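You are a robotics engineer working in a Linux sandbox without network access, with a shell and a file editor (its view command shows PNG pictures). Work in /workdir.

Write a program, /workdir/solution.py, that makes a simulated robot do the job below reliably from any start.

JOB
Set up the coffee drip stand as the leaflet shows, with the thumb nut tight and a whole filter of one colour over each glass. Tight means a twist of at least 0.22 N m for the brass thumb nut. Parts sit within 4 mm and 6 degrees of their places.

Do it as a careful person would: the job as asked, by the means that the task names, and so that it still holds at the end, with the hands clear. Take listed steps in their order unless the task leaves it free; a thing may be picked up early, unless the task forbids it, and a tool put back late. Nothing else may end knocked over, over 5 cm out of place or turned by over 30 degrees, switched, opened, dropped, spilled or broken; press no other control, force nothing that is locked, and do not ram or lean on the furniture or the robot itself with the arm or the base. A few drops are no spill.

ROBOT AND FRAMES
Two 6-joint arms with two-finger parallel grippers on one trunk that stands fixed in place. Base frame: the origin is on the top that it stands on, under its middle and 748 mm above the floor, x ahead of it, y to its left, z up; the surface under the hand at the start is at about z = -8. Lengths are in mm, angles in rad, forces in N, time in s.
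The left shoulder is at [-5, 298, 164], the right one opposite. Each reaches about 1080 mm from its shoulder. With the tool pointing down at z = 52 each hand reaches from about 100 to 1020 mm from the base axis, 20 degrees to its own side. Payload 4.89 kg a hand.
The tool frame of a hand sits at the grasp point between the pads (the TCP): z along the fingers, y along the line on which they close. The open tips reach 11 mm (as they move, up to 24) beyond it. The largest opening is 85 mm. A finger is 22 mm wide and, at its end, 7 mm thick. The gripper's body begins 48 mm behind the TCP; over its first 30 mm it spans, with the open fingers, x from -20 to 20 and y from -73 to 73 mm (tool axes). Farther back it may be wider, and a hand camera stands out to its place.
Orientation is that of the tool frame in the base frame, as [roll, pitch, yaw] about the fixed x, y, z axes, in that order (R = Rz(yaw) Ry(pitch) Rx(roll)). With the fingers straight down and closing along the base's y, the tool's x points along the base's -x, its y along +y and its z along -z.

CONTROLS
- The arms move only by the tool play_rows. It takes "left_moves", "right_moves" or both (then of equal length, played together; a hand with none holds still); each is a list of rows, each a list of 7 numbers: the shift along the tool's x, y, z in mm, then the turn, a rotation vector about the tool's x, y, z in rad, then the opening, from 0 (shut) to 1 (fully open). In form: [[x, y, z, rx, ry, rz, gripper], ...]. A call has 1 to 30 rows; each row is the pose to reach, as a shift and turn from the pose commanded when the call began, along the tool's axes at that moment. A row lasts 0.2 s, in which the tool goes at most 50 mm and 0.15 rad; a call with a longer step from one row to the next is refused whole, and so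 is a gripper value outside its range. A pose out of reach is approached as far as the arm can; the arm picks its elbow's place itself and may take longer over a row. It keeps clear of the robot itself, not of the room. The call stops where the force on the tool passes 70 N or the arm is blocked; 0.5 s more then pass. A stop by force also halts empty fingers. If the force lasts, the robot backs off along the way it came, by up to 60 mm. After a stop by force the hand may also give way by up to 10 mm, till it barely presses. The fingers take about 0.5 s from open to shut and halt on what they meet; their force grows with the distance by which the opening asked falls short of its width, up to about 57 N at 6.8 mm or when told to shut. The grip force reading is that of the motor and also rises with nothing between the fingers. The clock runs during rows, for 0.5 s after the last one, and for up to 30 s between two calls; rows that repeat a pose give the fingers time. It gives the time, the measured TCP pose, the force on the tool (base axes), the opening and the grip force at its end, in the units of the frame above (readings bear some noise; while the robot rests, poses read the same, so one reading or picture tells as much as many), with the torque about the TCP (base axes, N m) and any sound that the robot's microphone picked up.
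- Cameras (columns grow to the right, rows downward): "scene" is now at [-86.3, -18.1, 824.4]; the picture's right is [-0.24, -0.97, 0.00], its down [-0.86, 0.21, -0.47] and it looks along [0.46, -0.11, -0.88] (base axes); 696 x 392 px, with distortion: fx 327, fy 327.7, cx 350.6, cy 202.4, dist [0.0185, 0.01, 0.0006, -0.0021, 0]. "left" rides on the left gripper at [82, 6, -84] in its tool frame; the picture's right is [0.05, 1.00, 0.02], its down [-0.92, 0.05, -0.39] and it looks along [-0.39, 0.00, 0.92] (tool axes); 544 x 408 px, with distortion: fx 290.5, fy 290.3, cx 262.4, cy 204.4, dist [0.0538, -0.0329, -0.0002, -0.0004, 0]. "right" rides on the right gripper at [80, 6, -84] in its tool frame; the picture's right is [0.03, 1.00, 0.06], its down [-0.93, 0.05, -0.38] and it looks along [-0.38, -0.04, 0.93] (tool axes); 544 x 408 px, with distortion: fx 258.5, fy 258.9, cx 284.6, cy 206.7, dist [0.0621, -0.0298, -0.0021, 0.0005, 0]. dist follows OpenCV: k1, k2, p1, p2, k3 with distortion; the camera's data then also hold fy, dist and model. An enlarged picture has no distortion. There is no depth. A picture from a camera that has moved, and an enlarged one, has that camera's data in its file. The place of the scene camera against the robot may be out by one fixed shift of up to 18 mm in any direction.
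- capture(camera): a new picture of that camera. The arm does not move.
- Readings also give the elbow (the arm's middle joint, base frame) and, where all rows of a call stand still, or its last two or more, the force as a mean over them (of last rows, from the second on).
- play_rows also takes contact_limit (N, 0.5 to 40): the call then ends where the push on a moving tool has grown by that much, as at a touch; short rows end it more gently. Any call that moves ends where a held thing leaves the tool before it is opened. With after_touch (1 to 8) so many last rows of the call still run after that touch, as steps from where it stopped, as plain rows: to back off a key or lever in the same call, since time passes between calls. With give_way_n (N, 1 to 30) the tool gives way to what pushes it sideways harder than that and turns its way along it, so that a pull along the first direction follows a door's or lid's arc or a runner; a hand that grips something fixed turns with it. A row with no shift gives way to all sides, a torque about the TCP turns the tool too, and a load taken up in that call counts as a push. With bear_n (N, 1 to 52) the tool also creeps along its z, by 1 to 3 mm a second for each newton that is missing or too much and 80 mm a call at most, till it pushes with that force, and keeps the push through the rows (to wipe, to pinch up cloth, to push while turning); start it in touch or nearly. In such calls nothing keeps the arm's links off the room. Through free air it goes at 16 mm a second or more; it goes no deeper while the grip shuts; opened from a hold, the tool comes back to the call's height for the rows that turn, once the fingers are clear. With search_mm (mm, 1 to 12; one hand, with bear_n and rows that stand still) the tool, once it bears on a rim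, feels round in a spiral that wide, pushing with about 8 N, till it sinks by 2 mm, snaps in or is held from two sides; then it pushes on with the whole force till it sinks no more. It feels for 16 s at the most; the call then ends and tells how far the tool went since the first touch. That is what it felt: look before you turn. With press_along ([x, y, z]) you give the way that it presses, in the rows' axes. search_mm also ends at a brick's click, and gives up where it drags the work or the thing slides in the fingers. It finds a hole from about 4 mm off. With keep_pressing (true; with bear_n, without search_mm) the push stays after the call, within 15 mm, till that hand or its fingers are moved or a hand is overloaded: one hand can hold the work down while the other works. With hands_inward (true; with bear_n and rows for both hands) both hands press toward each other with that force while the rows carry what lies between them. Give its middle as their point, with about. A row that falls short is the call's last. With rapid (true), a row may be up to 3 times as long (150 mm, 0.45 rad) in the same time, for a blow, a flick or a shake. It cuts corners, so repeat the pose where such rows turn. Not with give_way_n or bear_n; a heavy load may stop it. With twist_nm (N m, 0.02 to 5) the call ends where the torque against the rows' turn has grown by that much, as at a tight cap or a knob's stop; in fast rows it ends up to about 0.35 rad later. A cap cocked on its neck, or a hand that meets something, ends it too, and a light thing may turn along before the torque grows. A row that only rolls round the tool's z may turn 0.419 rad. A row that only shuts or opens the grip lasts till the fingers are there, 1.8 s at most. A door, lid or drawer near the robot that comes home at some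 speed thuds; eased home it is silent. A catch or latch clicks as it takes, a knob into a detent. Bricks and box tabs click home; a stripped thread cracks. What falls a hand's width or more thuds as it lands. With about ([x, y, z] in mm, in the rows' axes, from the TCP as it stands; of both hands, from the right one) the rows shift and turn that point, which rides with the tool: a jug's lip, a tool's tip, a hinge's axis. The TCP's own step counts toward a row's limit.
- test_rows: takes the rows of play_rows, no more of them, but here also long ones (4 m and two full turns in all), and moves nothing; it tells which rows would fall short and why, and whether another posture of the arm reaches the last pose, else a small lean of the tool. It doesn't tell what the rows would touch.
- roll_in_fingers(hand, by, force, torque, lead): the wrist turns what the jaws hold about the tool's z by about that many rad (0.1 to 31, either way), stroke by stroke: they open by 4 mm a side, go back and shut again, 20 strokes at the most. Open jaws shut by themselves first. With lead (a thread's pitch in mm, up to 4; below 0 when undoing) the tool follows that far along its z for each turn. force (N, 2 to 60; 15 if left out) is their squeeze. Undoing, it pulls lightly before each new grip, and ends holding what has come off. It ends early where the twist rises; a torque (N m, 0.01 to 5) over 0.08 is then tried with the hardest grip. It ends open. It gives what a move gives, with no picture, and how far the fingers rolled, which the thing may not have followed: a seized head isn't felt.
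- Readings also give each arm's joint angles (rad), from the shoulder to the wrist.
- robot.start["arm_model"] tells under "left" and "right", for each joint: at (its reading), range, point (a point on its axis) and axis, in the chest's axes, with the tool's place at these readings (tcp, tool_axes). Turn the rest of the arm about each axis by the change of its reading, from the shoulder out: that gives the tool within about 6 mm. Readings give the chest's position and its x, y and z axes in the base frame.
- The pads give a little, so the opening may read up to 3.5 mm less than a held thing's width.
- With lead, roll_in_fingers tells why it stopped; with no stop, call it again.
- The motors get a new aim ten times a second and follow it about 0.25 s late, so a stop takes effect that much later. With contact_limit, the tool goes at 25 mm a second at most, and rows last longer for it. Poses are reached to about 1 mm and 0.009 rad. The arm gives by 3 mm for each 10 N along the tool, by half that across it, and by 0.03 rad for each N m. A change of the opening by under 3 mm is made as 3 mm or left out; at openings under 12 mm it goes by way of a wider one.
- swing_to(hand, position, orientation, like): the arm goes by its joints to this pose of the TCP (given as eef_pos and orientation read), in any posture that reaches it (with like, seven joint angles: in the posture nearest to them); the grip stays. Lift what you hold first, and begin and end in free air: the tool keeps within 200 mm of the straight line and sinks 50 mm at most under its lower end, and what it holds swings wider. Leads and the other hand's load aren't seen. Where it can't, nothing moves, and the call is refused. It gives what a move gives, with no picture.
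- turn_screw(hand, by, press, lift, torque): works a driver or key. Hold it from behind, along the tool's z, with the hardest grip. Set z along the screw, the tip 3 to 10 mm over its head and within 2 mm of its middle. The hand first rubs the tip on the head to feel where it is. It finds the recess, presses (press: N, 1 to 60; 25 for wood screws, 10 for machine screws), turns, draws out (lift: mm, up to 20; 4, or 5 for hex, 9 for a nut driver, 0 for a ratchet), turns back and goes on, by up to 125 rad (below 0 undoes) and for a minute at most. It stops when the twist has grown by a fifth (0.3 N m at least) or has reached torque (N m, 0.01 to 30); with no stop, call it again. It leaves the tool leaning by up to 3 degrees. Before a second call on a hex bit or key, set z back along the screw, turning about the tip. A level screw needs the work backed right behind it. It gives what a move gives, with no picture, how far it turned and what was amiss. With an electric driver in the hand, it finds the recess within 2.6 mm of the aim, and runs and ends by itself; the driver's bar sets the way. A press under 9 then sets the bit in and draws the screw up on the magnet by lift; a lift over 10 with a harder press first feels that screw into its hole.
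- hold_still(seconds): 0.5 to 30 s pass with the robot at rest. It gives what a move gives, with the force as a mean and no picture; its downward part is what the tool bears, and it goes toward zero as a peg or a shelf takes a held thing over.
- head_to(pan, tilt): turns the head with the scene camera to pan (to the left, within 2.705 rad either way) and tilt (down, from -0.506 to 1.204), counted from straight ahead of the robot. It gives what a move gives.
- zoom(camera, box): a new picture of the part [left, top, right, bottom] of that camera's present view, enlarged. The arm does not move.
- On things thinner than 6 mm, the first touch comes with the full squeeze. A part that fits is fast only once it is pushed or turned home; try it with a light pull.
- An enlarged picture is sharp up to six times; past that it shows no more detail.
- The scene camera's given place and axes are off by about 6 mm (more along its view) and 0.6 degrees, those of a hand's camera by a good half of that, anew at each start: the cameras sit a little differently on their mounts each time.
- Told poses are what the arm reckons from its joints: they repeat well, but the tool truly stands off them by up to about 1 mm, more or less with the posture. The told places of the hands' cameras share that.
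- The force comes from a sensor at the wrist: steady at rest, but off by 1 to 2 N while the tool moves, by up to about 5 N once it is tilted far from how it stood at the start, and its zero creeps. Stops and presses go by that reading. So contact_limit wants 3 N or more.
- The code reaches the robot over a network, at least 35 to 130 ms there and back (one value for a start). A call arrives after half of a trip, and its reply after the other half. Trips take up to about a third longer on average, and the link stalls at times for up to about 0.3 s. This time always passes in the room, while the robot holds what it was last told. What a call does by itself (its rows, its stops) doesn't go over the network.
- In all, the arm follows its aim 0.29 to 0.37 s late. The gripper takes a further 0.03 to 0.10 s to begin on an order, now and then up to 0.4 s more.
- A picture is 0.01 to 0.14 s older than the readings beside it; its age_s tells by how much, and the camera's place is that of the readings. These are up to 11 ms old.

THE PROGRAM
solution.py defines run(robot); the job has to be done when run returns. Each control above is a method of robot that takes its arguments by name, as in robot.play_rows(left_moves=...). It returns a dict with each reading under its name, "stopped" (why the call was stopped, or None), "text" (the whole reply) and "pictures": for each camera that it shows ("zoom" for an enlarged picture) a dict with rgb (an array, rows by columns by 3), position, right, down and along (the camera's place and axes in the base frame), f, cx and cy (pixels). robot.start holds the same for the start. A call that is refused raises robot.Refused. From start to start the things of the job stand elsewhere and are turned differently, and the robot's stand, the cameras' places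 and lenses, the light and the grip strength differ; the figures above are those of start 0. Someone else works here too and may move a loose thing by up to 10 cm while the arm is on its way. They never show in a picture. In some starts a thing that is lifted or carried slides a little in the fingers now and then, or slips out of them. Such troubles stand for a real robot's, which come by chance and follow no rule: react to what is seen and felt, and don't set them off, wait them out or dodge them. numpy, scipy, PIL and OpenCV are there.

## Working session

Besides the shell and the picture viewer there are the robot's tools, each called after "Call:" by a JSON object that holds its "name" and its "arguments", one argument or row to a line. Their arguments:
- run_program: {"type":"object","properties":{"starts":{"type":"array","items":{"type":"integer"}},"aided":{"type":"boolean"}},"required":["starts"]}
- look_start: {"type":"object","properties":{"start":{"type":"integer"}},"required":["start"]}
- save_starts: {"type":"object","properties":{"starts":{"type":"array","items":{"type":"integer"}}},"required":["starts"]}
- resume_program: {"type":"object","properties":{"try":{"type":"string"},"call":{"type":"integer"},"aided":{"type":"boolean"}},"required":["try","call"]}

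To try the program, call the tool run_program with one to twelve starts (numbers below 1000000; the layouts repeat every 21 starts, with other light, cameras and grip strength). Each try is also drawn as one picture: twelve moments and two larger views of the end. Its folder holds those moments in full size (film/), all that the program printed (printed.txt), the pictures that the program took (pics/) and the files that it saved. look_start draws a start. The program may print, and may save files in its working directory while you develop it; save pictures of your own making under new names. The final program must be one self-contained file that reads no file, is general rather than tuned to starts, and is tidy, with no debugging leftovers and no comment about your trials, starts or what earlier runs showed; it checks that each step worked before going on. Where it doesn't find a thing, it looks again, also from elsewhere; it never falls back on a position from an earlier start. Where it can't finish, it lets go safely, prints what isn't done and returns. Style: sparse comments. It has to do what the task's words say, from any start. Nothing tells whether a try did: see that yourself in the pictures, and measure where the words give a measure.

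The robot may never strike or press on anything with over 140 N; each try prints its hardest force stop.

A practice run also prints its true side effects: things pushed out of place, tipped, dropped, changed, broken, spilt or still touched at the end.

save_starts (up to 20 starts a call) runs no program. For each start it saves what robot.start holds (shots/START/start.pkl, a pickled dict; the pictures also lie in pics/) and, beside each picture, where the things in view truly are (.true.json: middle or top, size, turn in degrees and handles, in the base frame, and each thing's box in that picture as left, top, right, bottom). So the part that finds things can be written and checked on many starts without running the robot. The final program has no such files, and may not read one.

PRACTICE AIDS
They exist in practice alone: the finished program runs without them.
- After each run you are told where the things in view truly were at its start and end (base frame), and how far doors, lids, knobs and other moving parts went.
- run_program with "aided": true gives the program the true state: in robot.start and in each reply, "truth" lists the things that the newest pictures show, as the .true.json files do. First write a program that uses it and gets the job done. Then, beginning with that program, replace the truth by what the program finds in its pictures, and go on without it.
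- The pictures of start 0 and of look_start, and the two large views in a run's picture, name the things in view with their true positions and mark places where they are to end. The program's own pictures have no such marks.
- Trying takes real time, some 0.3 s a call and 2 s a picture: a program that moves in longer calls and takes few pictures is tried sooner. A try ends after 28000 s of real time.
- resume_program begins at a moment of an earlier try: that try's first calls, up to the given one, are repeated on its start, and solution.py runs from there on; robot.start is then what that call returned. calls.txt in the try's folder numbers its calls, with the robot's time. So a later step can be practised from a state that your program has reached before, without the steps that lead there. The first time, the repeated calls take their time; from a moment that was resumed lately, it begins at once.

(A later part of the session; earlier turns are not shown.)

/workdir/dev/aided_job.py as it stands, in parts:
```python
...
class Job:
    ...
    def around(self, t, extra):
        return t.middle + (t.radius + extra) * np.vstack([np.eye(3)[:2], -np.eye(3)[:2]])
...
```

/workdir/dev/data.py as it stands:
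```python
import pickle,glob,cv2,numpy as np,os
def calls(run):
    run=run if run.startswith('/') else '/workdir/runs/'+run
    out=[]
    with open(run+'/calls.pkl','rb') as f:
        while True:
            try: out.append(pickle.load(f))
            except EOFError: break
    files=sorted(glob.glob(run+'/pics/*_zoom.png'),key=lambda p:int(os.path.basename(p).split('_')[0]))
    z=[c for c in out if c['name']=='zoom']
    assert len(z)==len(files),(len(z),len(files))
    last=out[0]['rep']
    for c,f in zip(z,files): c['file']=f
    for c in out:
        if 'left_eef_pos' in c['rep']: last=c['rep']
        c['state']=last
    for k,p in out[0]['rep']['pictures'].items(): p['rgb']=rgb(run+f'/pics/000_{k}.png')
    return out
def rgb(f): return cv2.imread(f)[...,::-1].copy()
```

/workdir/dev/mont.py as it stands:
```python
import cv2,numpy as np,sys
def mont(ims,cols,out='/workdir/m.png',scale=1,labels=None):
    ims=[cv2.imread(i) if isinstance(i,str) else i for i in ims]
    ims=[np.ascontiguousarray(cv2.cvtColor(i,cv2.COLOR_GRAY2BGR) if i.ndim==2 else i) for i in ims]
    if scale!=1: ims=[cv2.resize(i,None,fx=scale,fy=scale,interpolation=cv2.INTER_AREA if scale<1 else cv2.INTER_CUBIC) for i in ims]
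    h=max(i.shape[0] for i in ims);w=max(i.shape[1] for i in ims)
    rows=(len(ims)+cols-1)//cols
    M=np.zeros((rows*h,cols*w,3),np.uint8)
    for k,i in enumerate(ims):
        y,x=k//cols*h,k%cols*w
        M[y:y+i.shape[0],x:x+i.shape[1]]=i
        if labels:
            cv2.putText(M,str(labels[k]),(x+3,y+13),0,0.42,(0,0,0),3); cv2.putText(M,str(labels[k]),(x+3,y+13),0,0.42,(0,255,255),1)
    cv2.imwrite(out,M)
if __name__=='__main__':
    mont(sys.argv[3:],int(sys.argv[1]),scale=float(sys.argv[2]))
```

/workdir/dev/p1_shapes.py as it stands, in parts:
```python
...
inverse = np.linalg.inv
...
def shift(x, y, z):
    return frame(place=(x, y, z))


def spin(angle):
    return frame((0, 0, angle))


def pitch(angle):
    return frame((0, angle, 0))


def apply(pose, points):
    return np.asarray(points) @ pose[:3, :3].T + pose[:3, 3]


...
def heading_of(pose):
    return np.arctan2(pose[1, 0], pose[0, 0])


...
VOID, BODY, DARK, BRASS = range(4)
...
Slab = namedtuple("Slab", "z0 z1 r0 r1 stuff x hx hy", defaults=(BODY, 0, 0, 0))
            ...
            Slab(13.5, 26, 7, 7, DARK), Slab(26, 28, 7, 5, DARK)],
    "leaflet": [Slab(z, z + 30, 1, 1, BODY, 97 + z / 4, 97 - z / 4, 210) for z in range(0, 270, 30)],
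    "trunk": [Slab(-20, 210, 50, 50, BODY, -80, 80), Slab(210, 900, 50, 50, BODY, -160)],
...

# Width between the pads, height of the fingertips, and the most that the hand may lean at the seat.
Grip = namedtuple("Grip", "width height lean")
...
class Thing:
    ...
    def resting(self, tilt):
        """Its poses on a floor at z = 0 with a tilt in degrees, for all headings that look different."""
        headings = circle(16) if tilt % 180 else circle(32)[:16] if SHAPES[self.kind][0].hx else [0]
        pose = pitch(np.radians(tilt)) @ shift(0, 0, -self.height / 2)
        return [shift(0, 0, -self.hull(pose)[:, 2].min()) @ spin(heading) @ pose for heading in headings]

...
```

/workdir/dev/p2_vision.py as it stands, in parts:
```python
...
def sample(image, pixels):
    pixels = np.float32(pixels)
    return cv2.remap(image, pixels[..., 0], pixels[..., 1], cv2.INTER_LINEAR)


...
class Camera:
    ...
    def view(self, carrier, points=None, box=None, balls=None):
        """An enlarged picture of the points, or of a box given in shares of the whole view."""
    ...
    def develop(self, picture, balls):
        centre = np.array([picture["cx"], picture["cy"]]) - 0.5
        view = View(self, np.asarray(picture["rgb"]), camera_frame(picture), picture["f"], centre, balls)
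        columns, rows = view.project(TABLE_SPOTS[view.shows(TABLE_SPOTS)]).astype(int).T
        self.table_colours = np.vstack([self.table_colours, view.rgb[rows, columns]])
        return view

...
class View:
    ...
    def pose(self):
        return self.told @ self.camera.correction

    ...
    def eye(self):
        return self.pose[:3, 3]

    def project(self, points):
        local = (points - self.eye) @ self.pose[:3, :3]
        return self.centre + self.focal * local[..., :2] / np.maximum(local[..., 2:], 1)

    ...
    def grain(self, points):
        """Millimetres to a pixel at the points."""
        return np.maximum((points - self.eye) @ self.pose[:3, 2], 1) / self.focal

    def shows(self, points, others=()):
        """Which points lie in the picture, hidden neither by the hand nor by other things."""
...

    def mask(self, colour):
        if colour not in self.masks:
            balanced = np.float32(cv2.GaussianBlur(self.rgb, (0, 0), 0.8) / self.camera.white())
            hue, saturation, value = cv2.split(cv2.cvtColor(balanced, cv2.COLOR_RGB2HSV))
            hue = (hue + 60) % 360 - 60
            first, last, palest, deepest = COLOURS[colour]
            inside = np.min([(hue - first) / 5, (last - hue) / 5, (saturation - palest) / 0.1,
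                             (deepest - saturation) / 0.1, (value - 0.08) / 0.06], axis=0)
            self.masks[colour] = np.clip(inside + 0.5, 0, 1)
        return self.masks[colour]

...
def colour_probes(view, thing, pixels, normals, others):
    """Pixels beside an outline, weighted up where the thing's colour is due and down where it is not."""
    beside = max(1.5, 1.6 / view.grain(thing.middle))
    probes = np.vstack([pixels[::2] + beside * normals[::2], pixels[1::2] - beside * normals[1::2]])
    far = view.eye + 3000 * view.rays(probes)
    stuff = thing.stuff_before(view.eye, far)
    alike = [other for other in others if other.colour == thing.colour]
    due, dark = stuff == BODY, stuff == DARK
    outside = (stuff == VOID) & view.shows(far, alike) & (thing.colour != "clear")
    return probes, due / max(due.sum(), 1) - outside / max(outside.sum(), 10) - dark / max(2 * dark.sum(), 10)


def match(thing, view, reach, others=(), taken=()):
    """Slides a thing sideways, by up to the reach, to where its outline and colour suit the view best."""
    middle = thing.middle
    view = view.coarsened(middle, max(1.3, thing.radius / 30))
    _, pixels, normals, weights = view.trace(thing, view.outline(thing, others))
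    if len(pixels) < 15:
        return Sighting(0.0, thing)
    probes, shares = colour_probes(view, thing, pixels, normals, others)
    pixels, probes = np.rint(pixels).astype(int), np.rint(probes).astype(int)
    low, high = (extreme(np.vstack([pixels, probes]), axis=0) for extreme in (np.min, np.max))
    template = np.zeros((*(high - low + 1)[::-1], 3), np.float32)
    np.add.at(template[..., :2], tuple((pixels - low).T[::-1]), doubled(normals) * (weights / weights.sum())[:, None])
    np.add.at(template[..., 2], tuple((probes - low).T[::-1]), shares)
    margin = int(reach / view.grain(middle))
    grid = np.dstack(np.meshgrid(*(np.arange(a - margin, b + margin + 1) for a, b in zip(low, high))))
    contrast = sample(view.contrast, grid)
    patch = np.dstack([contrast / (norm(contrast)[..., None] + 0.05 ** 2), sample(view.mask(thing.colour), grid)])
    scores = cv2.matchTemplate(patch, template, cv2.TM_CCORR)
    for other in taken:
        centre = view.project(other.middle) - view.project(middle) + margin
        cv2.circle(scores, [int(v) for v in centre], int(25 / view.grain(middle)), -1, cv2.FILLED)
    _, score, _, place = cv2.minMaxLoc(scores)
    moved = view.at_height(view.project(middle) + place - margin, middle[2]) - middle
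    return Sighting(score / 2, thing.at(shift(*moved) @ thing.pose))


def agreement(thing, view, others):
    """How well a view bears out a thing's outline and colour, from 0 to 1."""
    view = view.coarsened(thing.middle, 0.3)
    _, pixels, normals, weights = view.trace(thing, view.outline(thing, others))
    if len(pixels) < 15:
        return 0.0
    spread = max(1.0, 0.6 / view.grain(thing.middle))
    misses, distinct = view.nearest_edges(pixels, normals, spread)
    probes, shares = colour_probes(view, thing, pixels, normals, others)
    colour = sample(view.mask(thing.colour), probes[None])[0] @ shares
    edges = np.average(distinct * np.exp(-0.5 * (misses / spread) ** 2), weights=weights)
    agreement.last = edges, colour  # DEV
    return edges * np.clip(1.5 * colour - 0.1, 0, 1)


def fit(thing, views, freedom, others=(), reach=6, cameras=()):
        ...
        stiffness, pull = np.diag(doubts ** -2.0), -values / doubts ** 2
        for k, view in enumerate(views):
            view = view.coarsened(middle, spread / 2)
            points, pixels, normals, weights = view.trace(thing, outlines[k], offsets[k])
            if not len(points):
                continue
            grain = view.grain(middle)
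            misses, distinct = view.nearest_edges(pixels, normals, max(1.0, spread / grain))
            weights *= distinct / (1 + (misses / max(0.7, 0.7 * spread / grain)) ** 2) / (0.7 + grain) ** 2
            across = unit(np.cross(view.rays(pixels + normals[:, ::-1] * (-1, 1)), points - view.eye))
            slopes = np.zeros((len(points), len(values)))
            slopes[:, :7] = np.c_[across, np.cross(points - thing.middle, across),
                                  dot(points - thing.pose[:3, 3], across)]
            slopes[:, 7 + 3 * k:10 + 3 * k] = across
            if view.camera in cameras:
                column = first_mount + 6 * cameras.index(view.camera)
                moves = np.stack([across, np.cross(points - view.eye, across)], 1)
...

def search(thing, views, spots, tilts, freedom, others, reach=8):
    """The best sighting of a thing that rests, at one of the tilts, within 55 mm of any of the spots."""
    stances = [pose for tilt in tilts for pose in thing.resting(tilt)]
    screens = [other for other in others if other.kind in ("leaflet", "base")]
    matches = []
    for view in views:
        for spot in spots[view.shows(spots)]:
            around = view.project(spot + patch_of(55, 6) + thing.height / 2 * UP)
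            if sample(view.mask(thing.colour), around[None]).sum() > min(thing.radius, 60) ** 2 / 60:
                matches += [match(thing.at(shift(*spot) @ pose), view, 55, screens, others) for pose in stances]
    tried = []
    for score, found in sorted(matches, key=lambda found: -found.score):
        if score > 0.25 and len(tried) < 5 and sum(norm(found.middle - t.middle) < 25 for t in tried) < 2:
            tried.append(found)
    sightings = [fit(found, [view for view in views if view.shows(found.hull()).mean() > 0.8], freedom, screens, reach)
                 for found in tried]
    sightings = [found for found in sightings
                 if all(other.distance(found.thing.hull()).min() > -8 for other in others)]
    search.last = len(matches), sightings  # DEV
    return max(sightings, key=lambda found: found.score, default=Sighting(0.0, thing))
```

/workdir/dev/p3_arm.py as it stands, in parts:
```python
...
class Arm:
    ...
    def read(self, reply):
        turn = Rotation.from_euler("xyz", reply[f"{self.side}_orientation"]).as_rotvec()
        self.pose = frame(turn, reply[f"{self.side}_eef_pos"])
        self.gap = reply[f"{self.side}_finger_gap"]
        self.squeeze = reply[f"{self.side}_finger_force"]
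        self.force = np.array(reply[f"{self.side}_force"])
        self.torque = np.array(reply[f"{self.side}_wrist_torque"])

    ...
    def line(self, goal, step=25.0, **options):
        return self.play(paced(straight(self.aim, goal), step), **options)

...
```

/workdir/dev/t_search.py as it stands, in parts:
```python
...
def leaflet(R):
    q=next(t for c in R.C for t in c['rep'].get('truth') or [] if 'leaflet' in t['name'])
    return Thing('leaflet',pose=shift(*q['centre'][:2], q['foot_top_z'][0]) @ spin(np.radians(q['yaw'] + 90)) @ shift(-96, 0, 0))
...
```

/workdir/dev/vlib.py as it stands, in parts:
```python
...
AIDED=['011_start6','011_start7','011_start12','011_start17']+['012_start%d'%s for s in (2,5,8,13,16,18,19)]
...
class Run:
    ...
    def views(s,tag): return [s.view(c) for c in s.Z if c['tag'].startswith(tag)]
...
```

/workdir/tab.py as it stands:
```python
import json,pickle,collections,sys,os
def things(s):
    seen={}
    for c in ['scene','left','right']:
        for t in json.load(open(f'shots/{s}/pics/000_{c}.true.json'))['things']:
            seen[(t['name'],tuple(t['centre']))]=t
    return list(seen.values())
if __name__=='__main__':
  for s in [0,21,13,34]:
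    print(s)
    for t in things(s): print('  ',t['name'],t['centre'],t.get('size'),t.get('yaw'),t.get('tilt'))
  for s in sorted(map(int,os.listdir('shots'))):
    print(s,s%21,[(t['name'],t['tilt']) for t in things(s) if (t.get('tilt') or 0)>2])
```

View /workdir/m.png

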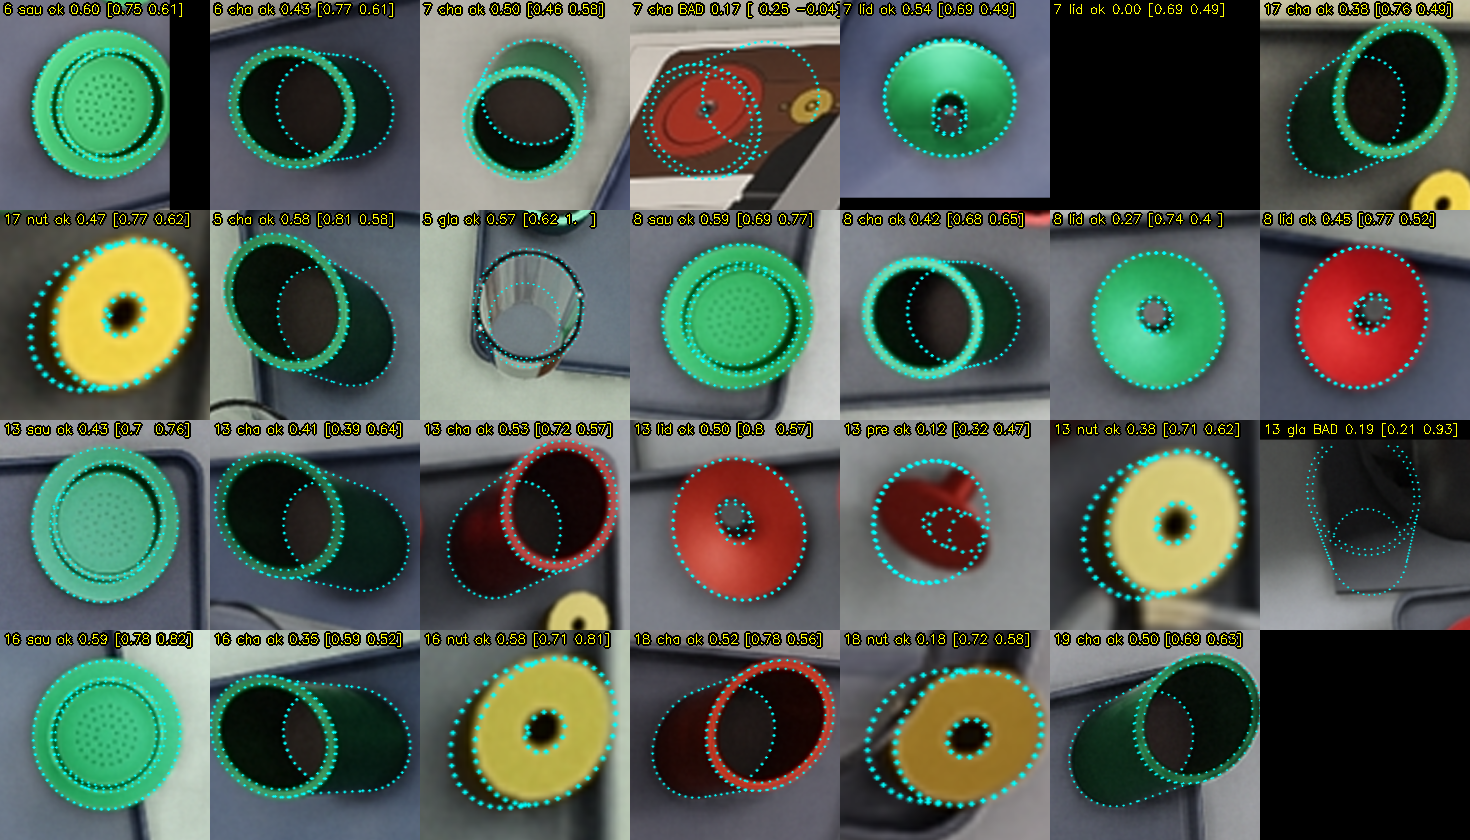

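```bash
cd /workdir/dev; python3 - <<'E'
s=open('p2_vision.py').read()
s=s.replace('''    def mask(self, colour):
''','''    def mask(self, colour):
        """1 where the picture has the colour, -1 where it has another, 0 where it is too dark to tell."""
''')
s=s.replace('''                             (deepest - saturation) / 0.1, (value - 0.08) / 0.06], axis=0)
            self.masks[colour] = np.clip(inside + 0.5, 0, 1)''','''                             (deepest - saturation) / 0.1], axis=0)
            self.masks[colour] = np.clip(2 * inside, -1, 1) * np.clip((value - 0.06) / 0.16, 0, 1)''')
s=s.replace("beside = max(1.5, 1.6 / view.grain(thing.middle))","beside = max(2.5, 1.6 / view.grain(thing.middle))")
s=s.replace("tuple((probes - low).T[::-1]), shares)","tuple((probes - low).T[::-1]), shares / 2)")
s=s.replace('''    colour = sample(view.mask(thing.colour), probes[None])[0] @ shares
''','''    votes = sample(view.mask(thing.colour), probes[None])[0] * shares
    colour = min(1 + votes[votes < 0].sum(), 4 * votes[(shares > 0) & (votes > 0)].sum())
''')
s=s.replace("np.clip(1.5 * colour - 0.1, 0, 1)","np.clip(1.5 * colour - 0.2, 0, 1)")
s=s.replace("if sample(view.mask(thing.colour), around[None]).sum() >","if np.sum(sample(view.mask(thing.colour), around[None]) > 0.3) >")
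s=s.replace("/ (0.7 + grain) ** 2","/ (spread + grain) ** 2")
open('p2_vision.py','w').write(s)
E
python3 t_search.py | cut -c1-290; cd ..; python3 -c "
from tab import things
print([(t['name'],t['centre']) for t in things(7) if 'red' in t['name']])"
```

```text
start6 23s bas 0.42/0.07 e13!! 4s | bri 0.87/0.15 e1 6s | sau 0.79/0.24 e1 | sau 0.76/0.14 e2 | cha 0.79/0.18 e1 | cha 0.76/0.28 e1 | lid 0.89/0.01 e3 | lid 0.86/0.01 e2 | pre 0.89/0.00 e1 | pre 0.86/0.00 e1 | nut 0.80/0.12 e1 | gla 0.82/0.20 e2 3s | gla 0.77/0.20 e1 3s
start7 21s bas 0.61/0.08 e10!! 5s | bri 0.84/0.00 e2 5s | sau 0.73/0.15 e3 | sau 0.78/0.00 e1 | cha 0.59/0.27 e1 | cha 0.10/0.10 e665!! | lid 0.82/0.00 e1 | lid 0.00/0.00 e3 | pre 0.84/0.00 e1 | pre 0.88/0.00 e2 | nut 0.71/0.33 e2 | gla 0.81/0.15 e2 3s | gla 0.78/0.21 e2 3s
start12 19s bas 0.63/0.06 e4 4s | bri 0.83/0.00 e0 5s | sau 0.77/0.22 e1 | sau 0.74/0.17 e2 | cha 0.88/0.16 e1 | cha 0.83/0.30 e1 | lid 0.88/0.00 e3 | lid 0.86/0.00 e1 | pre 0.92/0.07 e1 | pre 0.87/0.12 e2 | nut 0.84/0.12 e2 | gla 0.79/0.29 e1 3s | gla 0.82/0.29 e2 3s
start17 22s bas 0.70/0.05 e2 5s | bri 0.81/0.00 e1 6s | sau 0.75/0.19 e1 | sau 0.75/0.15 e1 | cha 0.74/0.07 e1 | cha 0.80/0.16 e1 | lid 0.84/0.00 e1 | lid 0.83/0.00 e2 | pre 0.83/0.00 e1 | pre 0.78/0.00 e2 | nut 0.85/0.13 e1 | gla 0.83/0.17 e3 3s | gla 0.76/0.24 e2 3s
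start2 21s bas 0.68/0.02 e9!! 5s | bri 0.84/0.08 e1 6s | sau 0.76/0.26 e1 | sau 0.66/0.14 e7!! | cha 0.91/0.14 e3 | cha 0.87/0.23 e2 | lid 0.83/0.00 e5!! | lid 0.81/0.00 e1 | pre 0.89/0.00 e0 | pre 0.85/0.00 e2 | nut 0.75/0.00 e1 | gla 0.74/0.24 e1 3s | gla 0.75/0.24 e2 3s
start5 24s bas 0.59/0.11 e5 6s | bri 0.85/0.20 e1 8s | sau 0.77/0.26 e1 | sau 0.80/0.31 e1 | cha 0.83/0.25 e0 | cha 0.84/0.22 e1 | lid 0.93/0.00 e1 | lid 0.88/0.00 e1 | pre 0.89/0.00 e1 | pre 0.90/0.00 e1 | nut 0.86/0.00 e1 | gla 0.76/0.22 e1 3s | gla 0.58/0.22 e5!! 2s
start8 22s bas 0.71/0.04 e2 5s | bri 0.78/0.35 e1 6s | sau 0.74/0.17 e2 | sau 0.69/0.17 e2 | cha 0.69/0.26 e2 | cha 0.69/0.17 e2 | lid 0.88/0.00 e1 | lid 0.79/0.00 e1 | pre 0.85/0.00 e1 | pre 0.75/0.00 e2 | nut 0.79/0.26 e3 | gla 0.81/0.31 e3 3s | gla 0.77/0.31 e2 3s
start13 25s bas 0.69/0.17 e3 5s | bri 0.71/0.00 e2 6s | sau 0.72/0.14 e2 | sau 0.67/0.26 e2 | cha 0.72/0.17 e2 | cha 0.69/0.17 e2 | lid 0.84/0.00 e3 | lid 0.77/0.01 e2 | pre 0.84/0.26 e1 | pre 0.22/0.22 e310!! | nut 0.73/0.11 e3 | gla 0.82/0.09 e2 3s | gla 0.12/0.12 e415!! 3s
start16 20s bas 0.71/0.08 e13!! 4s | bri 0.80/0.14 e1 5s | sau 0.62/0.32 e4 | sau 0.73/0.15 e2 | cha 0.77/0.13 e1 | cha 0.73/0.17 e3 | lid 0.82/0.00 e2 | lid 0.84/0.00 e3 | pre 0.87/0.22 e1 | pre 0.87/0.19 e3 | nut 0.81/0.12 e3 | gla 0.82/0.11 e3 3s | gla 0.77/0.19 e2 3s
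start18 20s bas 0.72/0.00 e8!! 4s | bri 0.85/0.00 e3 5s | sau 0.78/0.18 e2 | sau 0.65/0.21 e5!! | cha 0.78/0.05 e1 | cha 0.78/0.24 e2 | lid 0.90/0.24 e2 | lid 0.87/0.00 e2 | pre 0.89/0.00 e2 | pre 0.90/0.00 e2 | nut 0.39/0.07 e3 | gla 0.78/0.16 e2 3s | gla 0.65/0.16 e3 3s
start19 20s bas 0.70/0.03 e6!! 4s | bri 0.83/0.00 e1 5s | sau 0.66/0.21 e6!! | sau 0.77/0.30 e1 | cha 0.72/0.08 e1 | cha 0.84/0.27 e1 | lid 0.89/0.46 e1 | lid 0.85/0.00 e1 | pre 0.92/0.10 e1 | pre 0.82/0.08 e1 | nut 0.72/0.08 e1 | gla 0.83/0.28 e1 3s | gla 0.75/0.28 e2 3s
[('red phin saucer', [233.0, 429.0, 7.0]), ('red phin chamber', [204.0, 587.0, 23.0]), ('red phin press', [263.0, 566.0, 11.0])]
```

```bash
cd /workdir/dev; cat > t.py <<'E'
from vlib import *
R=Run('011_start7'); V=[v for v in R.views('survey') if v.camera.name!='right']
mont([v.rgb[...,::-1] for v in V],4,scale=.68,labels=[str(v.eye.round()) for v in V])
E
python3 t.py
```

```text
(no output)
```

View /workdir/m.png

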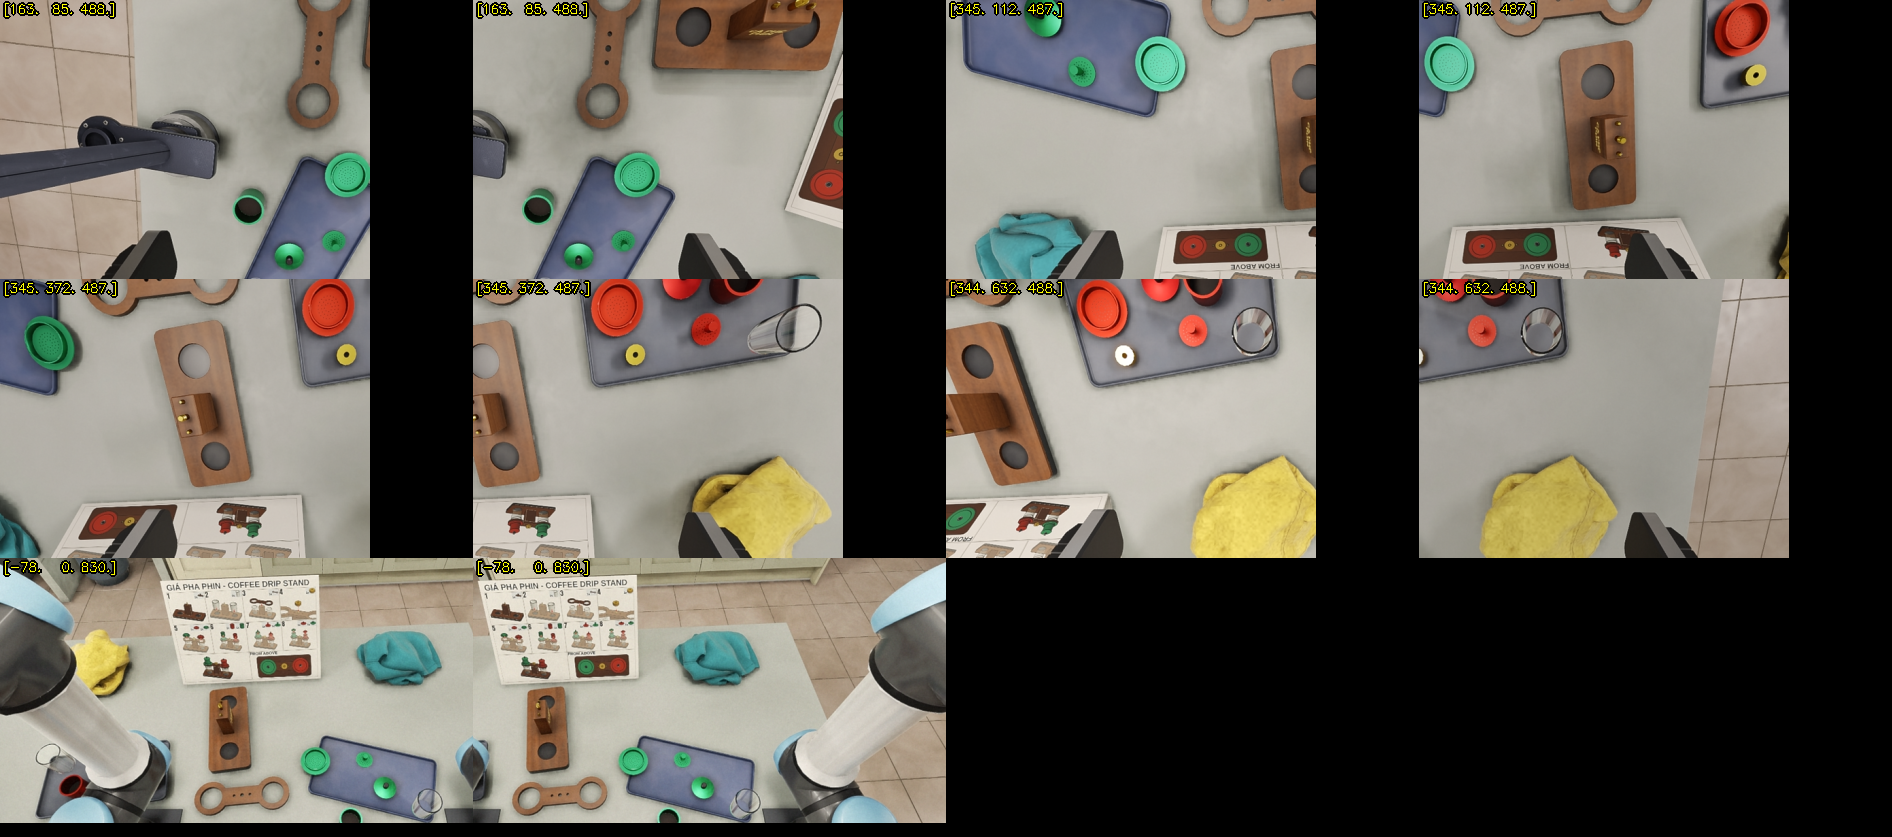

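```bash
cd /workdir/dev; cat > t.py <<'E'
from vlib import *
from t_search import leaflet
ims=[]
for name in ('011_start7','012_start18'):
    R=Run(name); L=leaflet(R); print(next(t for c in R.C for t in c['rep'].get('truth') or [] if 'leaflet' in t['name']))
    V=[R.view(c) for c in R.Z if c['kw']['camera']!='scene']
    def grid(d,a):
        u,w=np.meshgrid(np.arange(20,-220,-.5),np.arange(120,-10,-.5))
        return apply(L.pose,np.dstack([d+w*np.cos(a),u,w*np.sin(a)]))
    g=grid(0,1.1)[60:220:10,80:420:10].reshape(-1,3)
    V=sorted(V,key=lambda v:-v.shows(g,[R.base]).mean())[:5]; print([(v.eye.round(),v.shows(g,[R.base]).mean().round(2)) for v in V])
    best=min((np.std([sample(v.mask('green'),v.project(grid(d,a)[::3,::3]))>.3 for v in V[:4]],axis=0).mean(),d,a) for d in range(-10,20) for a in np.arange(1.0,1.4,.02)); print(best)
    for v in V[:2]:
        im=sample(v.rgb,v.project(grid(*best[1:])))[...,::-1].copy(); im=cv2.resize(im,None,fx=1.5,fy=1.5)
        for u in range(0,-220,-20): cv2.putText(im,str(u),(int((20-u)*3),10),0,.35,(255,0,0)); cv2.line(im,(int((20-u)*3),0),(int((20-u)*3),999),(255,150,150))
        for w in range(0,120,10): cv2.putText(im,str(w),(0,(120-w)*3),0,.35,(255,0,0)); cv2.line(im,(0,(120-w)*3),(999,(120-w)*3),(255,150,150))
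        ims.append(im)
mont(ims,2)
E
python3 t.py
```

```text
{'name': 'drip stand leaflet', 'centre': [643.0, 191.0, 127.0], 'size': [420.0, 193.0, 265.0], 'yaw': -87.0, 'tilt': 0, 'foot_top_z': [-6.0, 260.0]}
[(array([345., 112., 487.]), np.float64(1.0)), (array([345., 112., 487.]), np.float64(1.0)), (array([252.,  -8., 271.]), np.float64(0.99)), (array([302., 289., 291.]), np.float64(0.87)), (array([301., 290., 265.]), np.float64(0.87))]
(np.float64(0.0017112433962420094), -1, np.float64(1.06))
{'name': 'drip stand leaflet', 'centre': [593.0, 229.0, 124.0], 'size': [420.0, 193.0, 265.0], 'yaw': -105.0, 'tilt': 0, 'foot_top_z': [-9.0, 257.0]}
[(array([ 339., -107.,  495.]), np.float64(1.0)), (array([338., 114., 500.]), np.float64(1.0)), (array([338., 114., 500.]), np.float64(1.0)), (array([337., 373., 501.]), np.float64(1.0)), (array([279., -35., 275.]), np.float64(1.0))]
(np.float64(0.002726269626457444), -6, np.float64(1.04))
```

View /workdir/m.png

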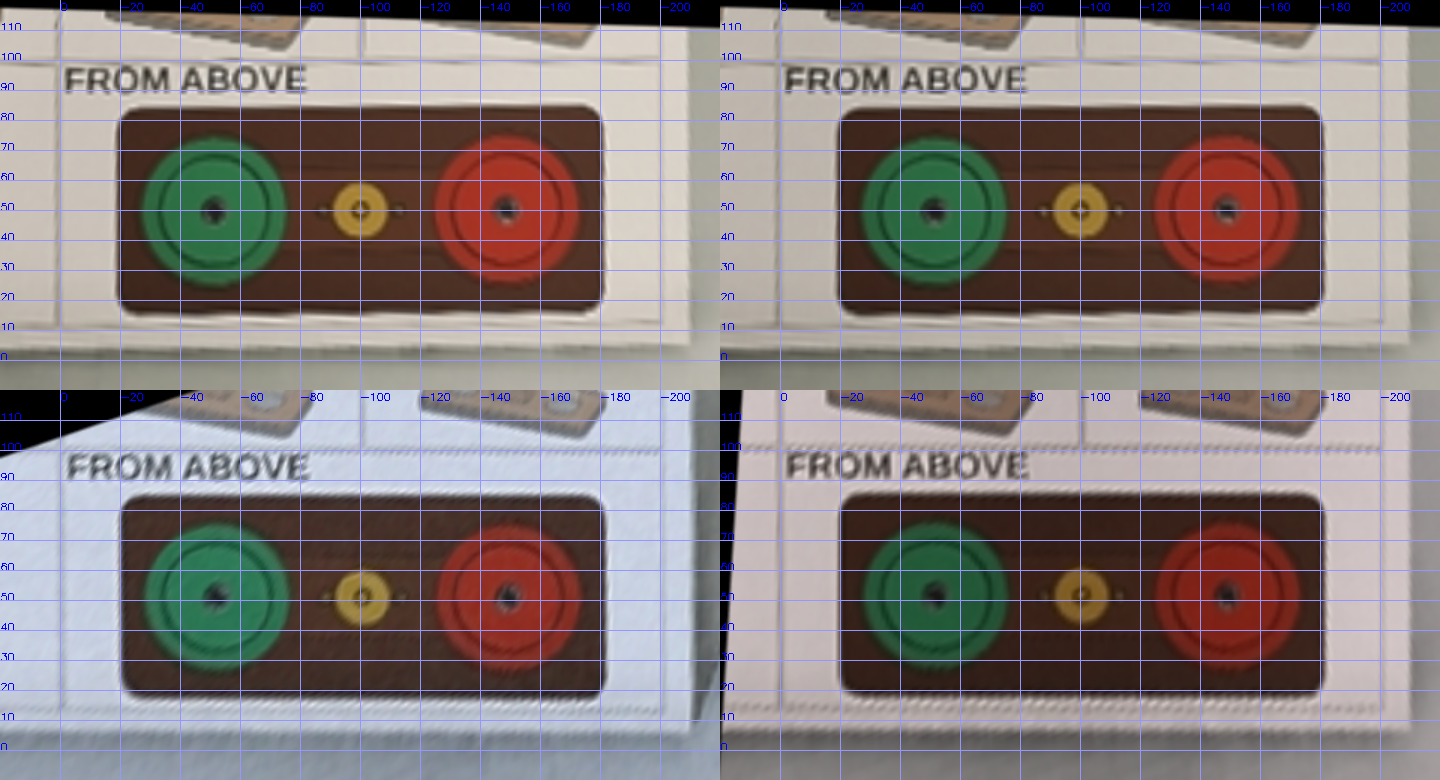

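```bash
cd /workdir/dev; python3 - <<'E'
s=open('p1_shapes.py').read()
s=s.replace('''    "leaflet": [''','''    "panel": [Slab(0, 0.6, 7, 7, DARK, 0, 74, 27.5), Slab(0.6, 1.2, 9.3, 9.3, DARK),
              Slab(0.6, 1.2, 24.3, 24.3, BODY, 48.7), Slab(0.6, 1.2, 24.3, 24.3, DARK, -48.7)],
    "leaflet": [''')
s=s.replace('''# Width between the pads''','''# Where the leaflet carries its panel "from above"; the panel's x points to the disc of its colour.
PANEL_ON_LEAFLET = shift(22, -100, 44) @ pitch(-1.08)

# Width between the pads''')
open('p1_shapes.py','w').write(s)
s=open('p2_vision.py').read()
s=s.replace('''def search(thing, views, spots, tilts, freedom, others, reach=8):
    """The best sighting of a thing that rests, at one of the tilts, within 55 mm of any of the spots."""
    stances = [pose for tilt in tilts for pose in thing.resting(tilt)]
''','''def search(thing, views, spots, stances, freedom, others=(), reach=8):
    """The best sighting of a thing that rests, in one of the stances, within 55 mm of any of the spots."""
''')
s=s.replace("0 where it is too dark to tell.","0 where shade or glare hides it.")
s=s.replace('''            self.masks[colour] = np.clip(2 * inside, -1, 1) * np.clip((value - 0.06) / 0.16, 0, 1)''','''            lit = np.clip((value - 0.06) / 0.16, 0, 1) * ((inside > 0) | (value < 1.2))
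            self.masks[colour] = np.clip(2 * inside, -1, 1) * lit''')
open('p2_vision.py','w').write(s)
E
cat > t.py <<'E'
from vlib import *
os.chdir('/workdir'); sys.path.insert(0,'/workdir')
from tab import things
class Ro: pass
for s in list(range(21))+[21,22,23]:
    R=Ro(); R.start=pickle.load(open(f'shots/{s}/start.pkl','rb')); p=R.start['pictures']['scene']
    K=np.array([[p['f'],0,p['cx']],[0,p['fy'],p['cy']],[0,0,1]]); K2=np.array([[2*p['f'],0,2*p['cx']],[0,2*p['f'],2*p['cy']],[0,0,1]])
    m=cv2.initUndistortRectifyMap(K,np.array(p['dist']),None,K2,(1392,784),5)
    q=dict(p,rgb=cv2.remap(p['rgb'],*m,cv2.INTER_CUBIC),f=2*p['f'],cx=2*p['cx'],cy=2*p['cy'])
    v=Camera(R,'scene',np.eye(4)).develop(q,None); t0=time.time()
    st=[spin(h)@shift(0,0,39)@pitch(-1.08)@spin(k*np.pi/2) for h in np.linspace(-.5,.5,7) for k in (1,-1)]
    sp=np.array([(x,y,0) for x in range(400,801,100) for y in range(-600,601,100)])
    sc,t=search(Thing('panel','green'),[v],sp,st,(20,20,10,1e-4,1e-4,.2,1e-5))
    T={x['name']:x for x in things(s)}; L=T['drip stand leaflet']; b=T.get('phin stand base')
    if t.pose is None or not b: print(s,'none',sc); continue
    left=np.sign(t.pose[1,0]); lp=t.pose@spin(-left*np.pi/2)@inverse(PANEL_ON_LEAFLET)
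    a=np.radians(b['yaw']); rule=np.sin(a-np.arctan2(b['centre'][1],b['centre'][0]))
    print(s,f'{sc:.2f} {time.time()-t0:.1f}s err',(apply(lp,(96,0,133))-L['centre']).round(),round(np.degrees(heading_of(lp))-90-L['yaw']),L['yaw'],'green left',left,f'rule {rule:.2f} plain {np.sin(a):.2f} leaf {np.sin(a-np.radians(L["yaw"]+90)):.2f}','' if left*rule>0 else 'WRONG')
E
python3 t.py
```

```text
0 0.38 0.3s err [-239. -210.    6.] 13 -84.0 green left 1.0 rule 0.90 plain 0.99 leaf 1.00 
1 0.34 0.3s err [-265. -248.    6.] 0 -80.0 green left 1.0 rule -0.83 plain -0.98 leaf -1.00 WRONG
2 none 0.0
3 none 0.0
4 0.85 0.3s err [15. -8. -6.] -1 -85.0 green left -1.0 rule -0.81 plain -0.97 leaf -0.95 
5 none 0.0
6 0.33 0.5s err [-249. -198.    4.] 0 -79.0 green left 1.0 rule -0.10 plain 0.22 leaf 0.41 WRONG
7 none 0.0
8 0.39 0.2s err [-234.  360.   -3.] -6 -83.0 green left -1.0 rule -0.96 plain -0.97 leaf -0.94 
9 none 0.0
10 none 0.0
11 none 0.0
12 none 0.0
13 none 0.0
14 none 0.0
15 none 0.0
16 none 0.0
17 none 0.0
18 none 0.0Traceback (most recent call last):
  File "/workdir/dev/t.py", line 14, in <module>
    T={x['name']:x for x in things(s)}; L=T['drip stand leaflet']; b=T.get('phin stand base')
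                                          ~^^^^^^^^^^^^^^^^^^^^^^
KeyError: 'drip stand leaflet'
```

```bash
cd /workdir/dev; sed -i 's/> min(thing.radius, 60) \*\* 2 \/ 60:/> thing.radius \/ 4:/' p2_vision.py; sed -i "s/L=T\['drip stand leaflet'\]/L=T.get('drip stand leaflet')/; s/or not b:/or not b or not L:/" t.py; python3 t.py
```

```text
0 0.38 0.5s err [-239. -210.    6.] 13 -84.0 green left 1.0 rule 0.90 plain 0.99 leaf 1.00 
1 0.57 0.4s err [-46.   9.   0.] 6 -80.0 green left -1.0 rule -0.83 plain -0.98 leaf -1.00 
2 0.31 0.3s err [20. 66.  9.] -14 -100.0 green left -1.0 rule 0.35 plain 0.19 leaf 0.02 WRONG
3 0.26 0.3s err [  13. -107.   11.] -12 -78.0 green left 1.0 rule -0.89 plain -1.00 leaf -0.97 WRONG
4 0.85 0.3s err [15. -8. -6.] -1 -85.0 green left -1.0 rule -0.81 plain -0.97 leaf -0.95 
5 0.52 0.2s err [-16.  -9.  -1.] 7 -79.0 green left -1.0 rule -0.94 plain -1.00 leaf -0.98 
6 0.71 0.6s err [ 21.   4. -10.] 0 -79.0 green left -1.0 rule -0.10 plain 0.22 leaf 0.41 
7 0.33 0.3s err [-5. 85.  8.] -7 -87.0 green left -1.0 rule -0.40 plain 0.14 leaf 0.09 
8 0.31 0.4s err [  9. -13. -17.] 0 -83.0 green left -1.0 rule -0.96 plain -0.97 leaf -0.94 
9 0.41 0.3s err [-21.  16.   6.] 7 -96.0 green left 1.0 rule 0.98 plain 0.98 leaf 0.96 
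10 0.25 0.4s err [-116.   31.    4.] 34 -102.0 green left -1.0 rule -0.82 plain -0.97 leaf -1.00 
11 0.31 0.2s err [-24.  27.  -6.] 7 -89.0 green left -1.0 rule 0.39 plain 0.78 leaf 0.79 WRONG
12 0.36 0.3s err [ 2. 75. 11.] -14 -85.0 green left -1.0 rule 0.73 plain 0.47 leaf 0.54 WRONG
13 0.26 0.3s err [  2. -39.   3.] -34 -82.0 green left 1.0 rule -0.78 plain -0.99 leaf -0.96 WRONG
14 0.51 0.4s err [  9.  -5. -14.] 0 -96.0 green left -1.0 rule -0.87 plain -0.99 leaf -1.00 
15 0.37 0.4s err [-24. -90.  -8.] -1 -99.0 green left 1.0 rule 0.82 plain 0.57 leaf 0.44 
16 0.72 0.4s err [ 11.  -4. -12.] 0 -81.0 green left -1.0 rule 0.48 plain 0.21 leaf 0.05 WRONG
17 0.42 0.2s err [ -4.   5. -22.] 0 -87.0 green left 1.0 rule -0.34 plain -0.68 leaf -0.64 WRONG
18 0.48 0.2s err [-18. -12.  11.] -9 -105.0 green left 1.0 rule -0.88 plain -1.00 leaf -0.94 WRONG
19 none 0.6119453874752196
20 0.60 0.4s err [ -2.   5. -15.] -1 -107.0 green left -1.0 rule -0.78 plain -0.98 leaf -0.99 
21 0.39 0.3s err [-231. -198.    7.] 13 -84.0 green left 1.0 rule 0.90 plain 0.99 leaf 1.00 
22 0.53 0.8s err [-23.  26.  -7.] 6 -80.0 green left -1.0 rule -0.83 plain -0.98 leaf -1.00 
23 0.38 0.3s err [-11. -17. -11.] -6 -100.0 green left 1.0 rule 0.35 plain 0.19 leaf 0.02 
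```

Call:
{"name": "look_start", "arguments": {
  "start": 18
}}

```text
t: 0.0
left_eef_pos: [208.3, 914.5, 333.2]
left_orientation: [3.141, 0.0, -3.142]
left_force: [0.0, 0.0, 0.0]
left_wrist_torque: [0.0, 0.0, 0.0]
left_finger_gap: 85.0
left_finger_force: 0.0
left_joint angles: [-1.543, 0.016, 0.0, 1.59, 1.606, 1.571, -1.543]
left_elbow: [67.1, 427.2, 588.9]
right_eef_pos: [387.7, 23.1, 355.8]
right_orientation: [3.141, 0.0, -3.142]
right_force: [0.0, 0.0, 0.0]
right_wrist_torque: [0.0, 0.0, 0.0]
right_finger_gap: 85.0
right_finger_force: 0.0
right_joint angles: [0.689, 0.101, 0.0, 1.443, 1.543, 1.571, 0.689]
right_elbow: [88.0, -388.0, 587.0]
chest position: [0.2, 0.2, 164.1]
chest axes: [[1.0, -0.0003, 0.0], [0.0003, 1.0, 0.0], [0.0, 0.0, 1.0]]
head pan, tilt: [0.246, 1.082]
pictures: runs/013_start18/pics/000_scene.png, runs/013_start18/pics/000_right.png, runs/013_start18/pics/000_left.png
```

```bash
cd /workdir/dev; cat > t.py <<'E'
from vlib import *
from t_search import leaflet
ims=[];lb=[]
for name in AIDED:
    R=Run(name); L=leaflet(R); V=[R.view(c) for c in R.Z if c['kw']['camera']=='scene']
    u,w=np.meshgrid(np.arange(225,-225,-1.15),np.arange(300,-10,-1.15)); g=apply(L.pose,np.dstack([w*np.cos(1.08),u,w*np.sin(1.08)]))
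    v=max(V,key=lambda v:v.shows(g[::20,::20].reshape(-1,3)).mean())
    ims.append(sample(v.rgb,v.project(g))[...,::-1]); q=next(t for c in R.C for t in c['rep'].get('truth') or [] if 'base' in t['name'])
    lb.append(f"{name[9:]} yaw {q['yaw']} bearing {np.degrees(np.arctan2(q['centre'][1],q['centre'][0])):.0f}")
mont(ims,4,labels=lb)
E
python3 t.py
```

```text
(no output)
```

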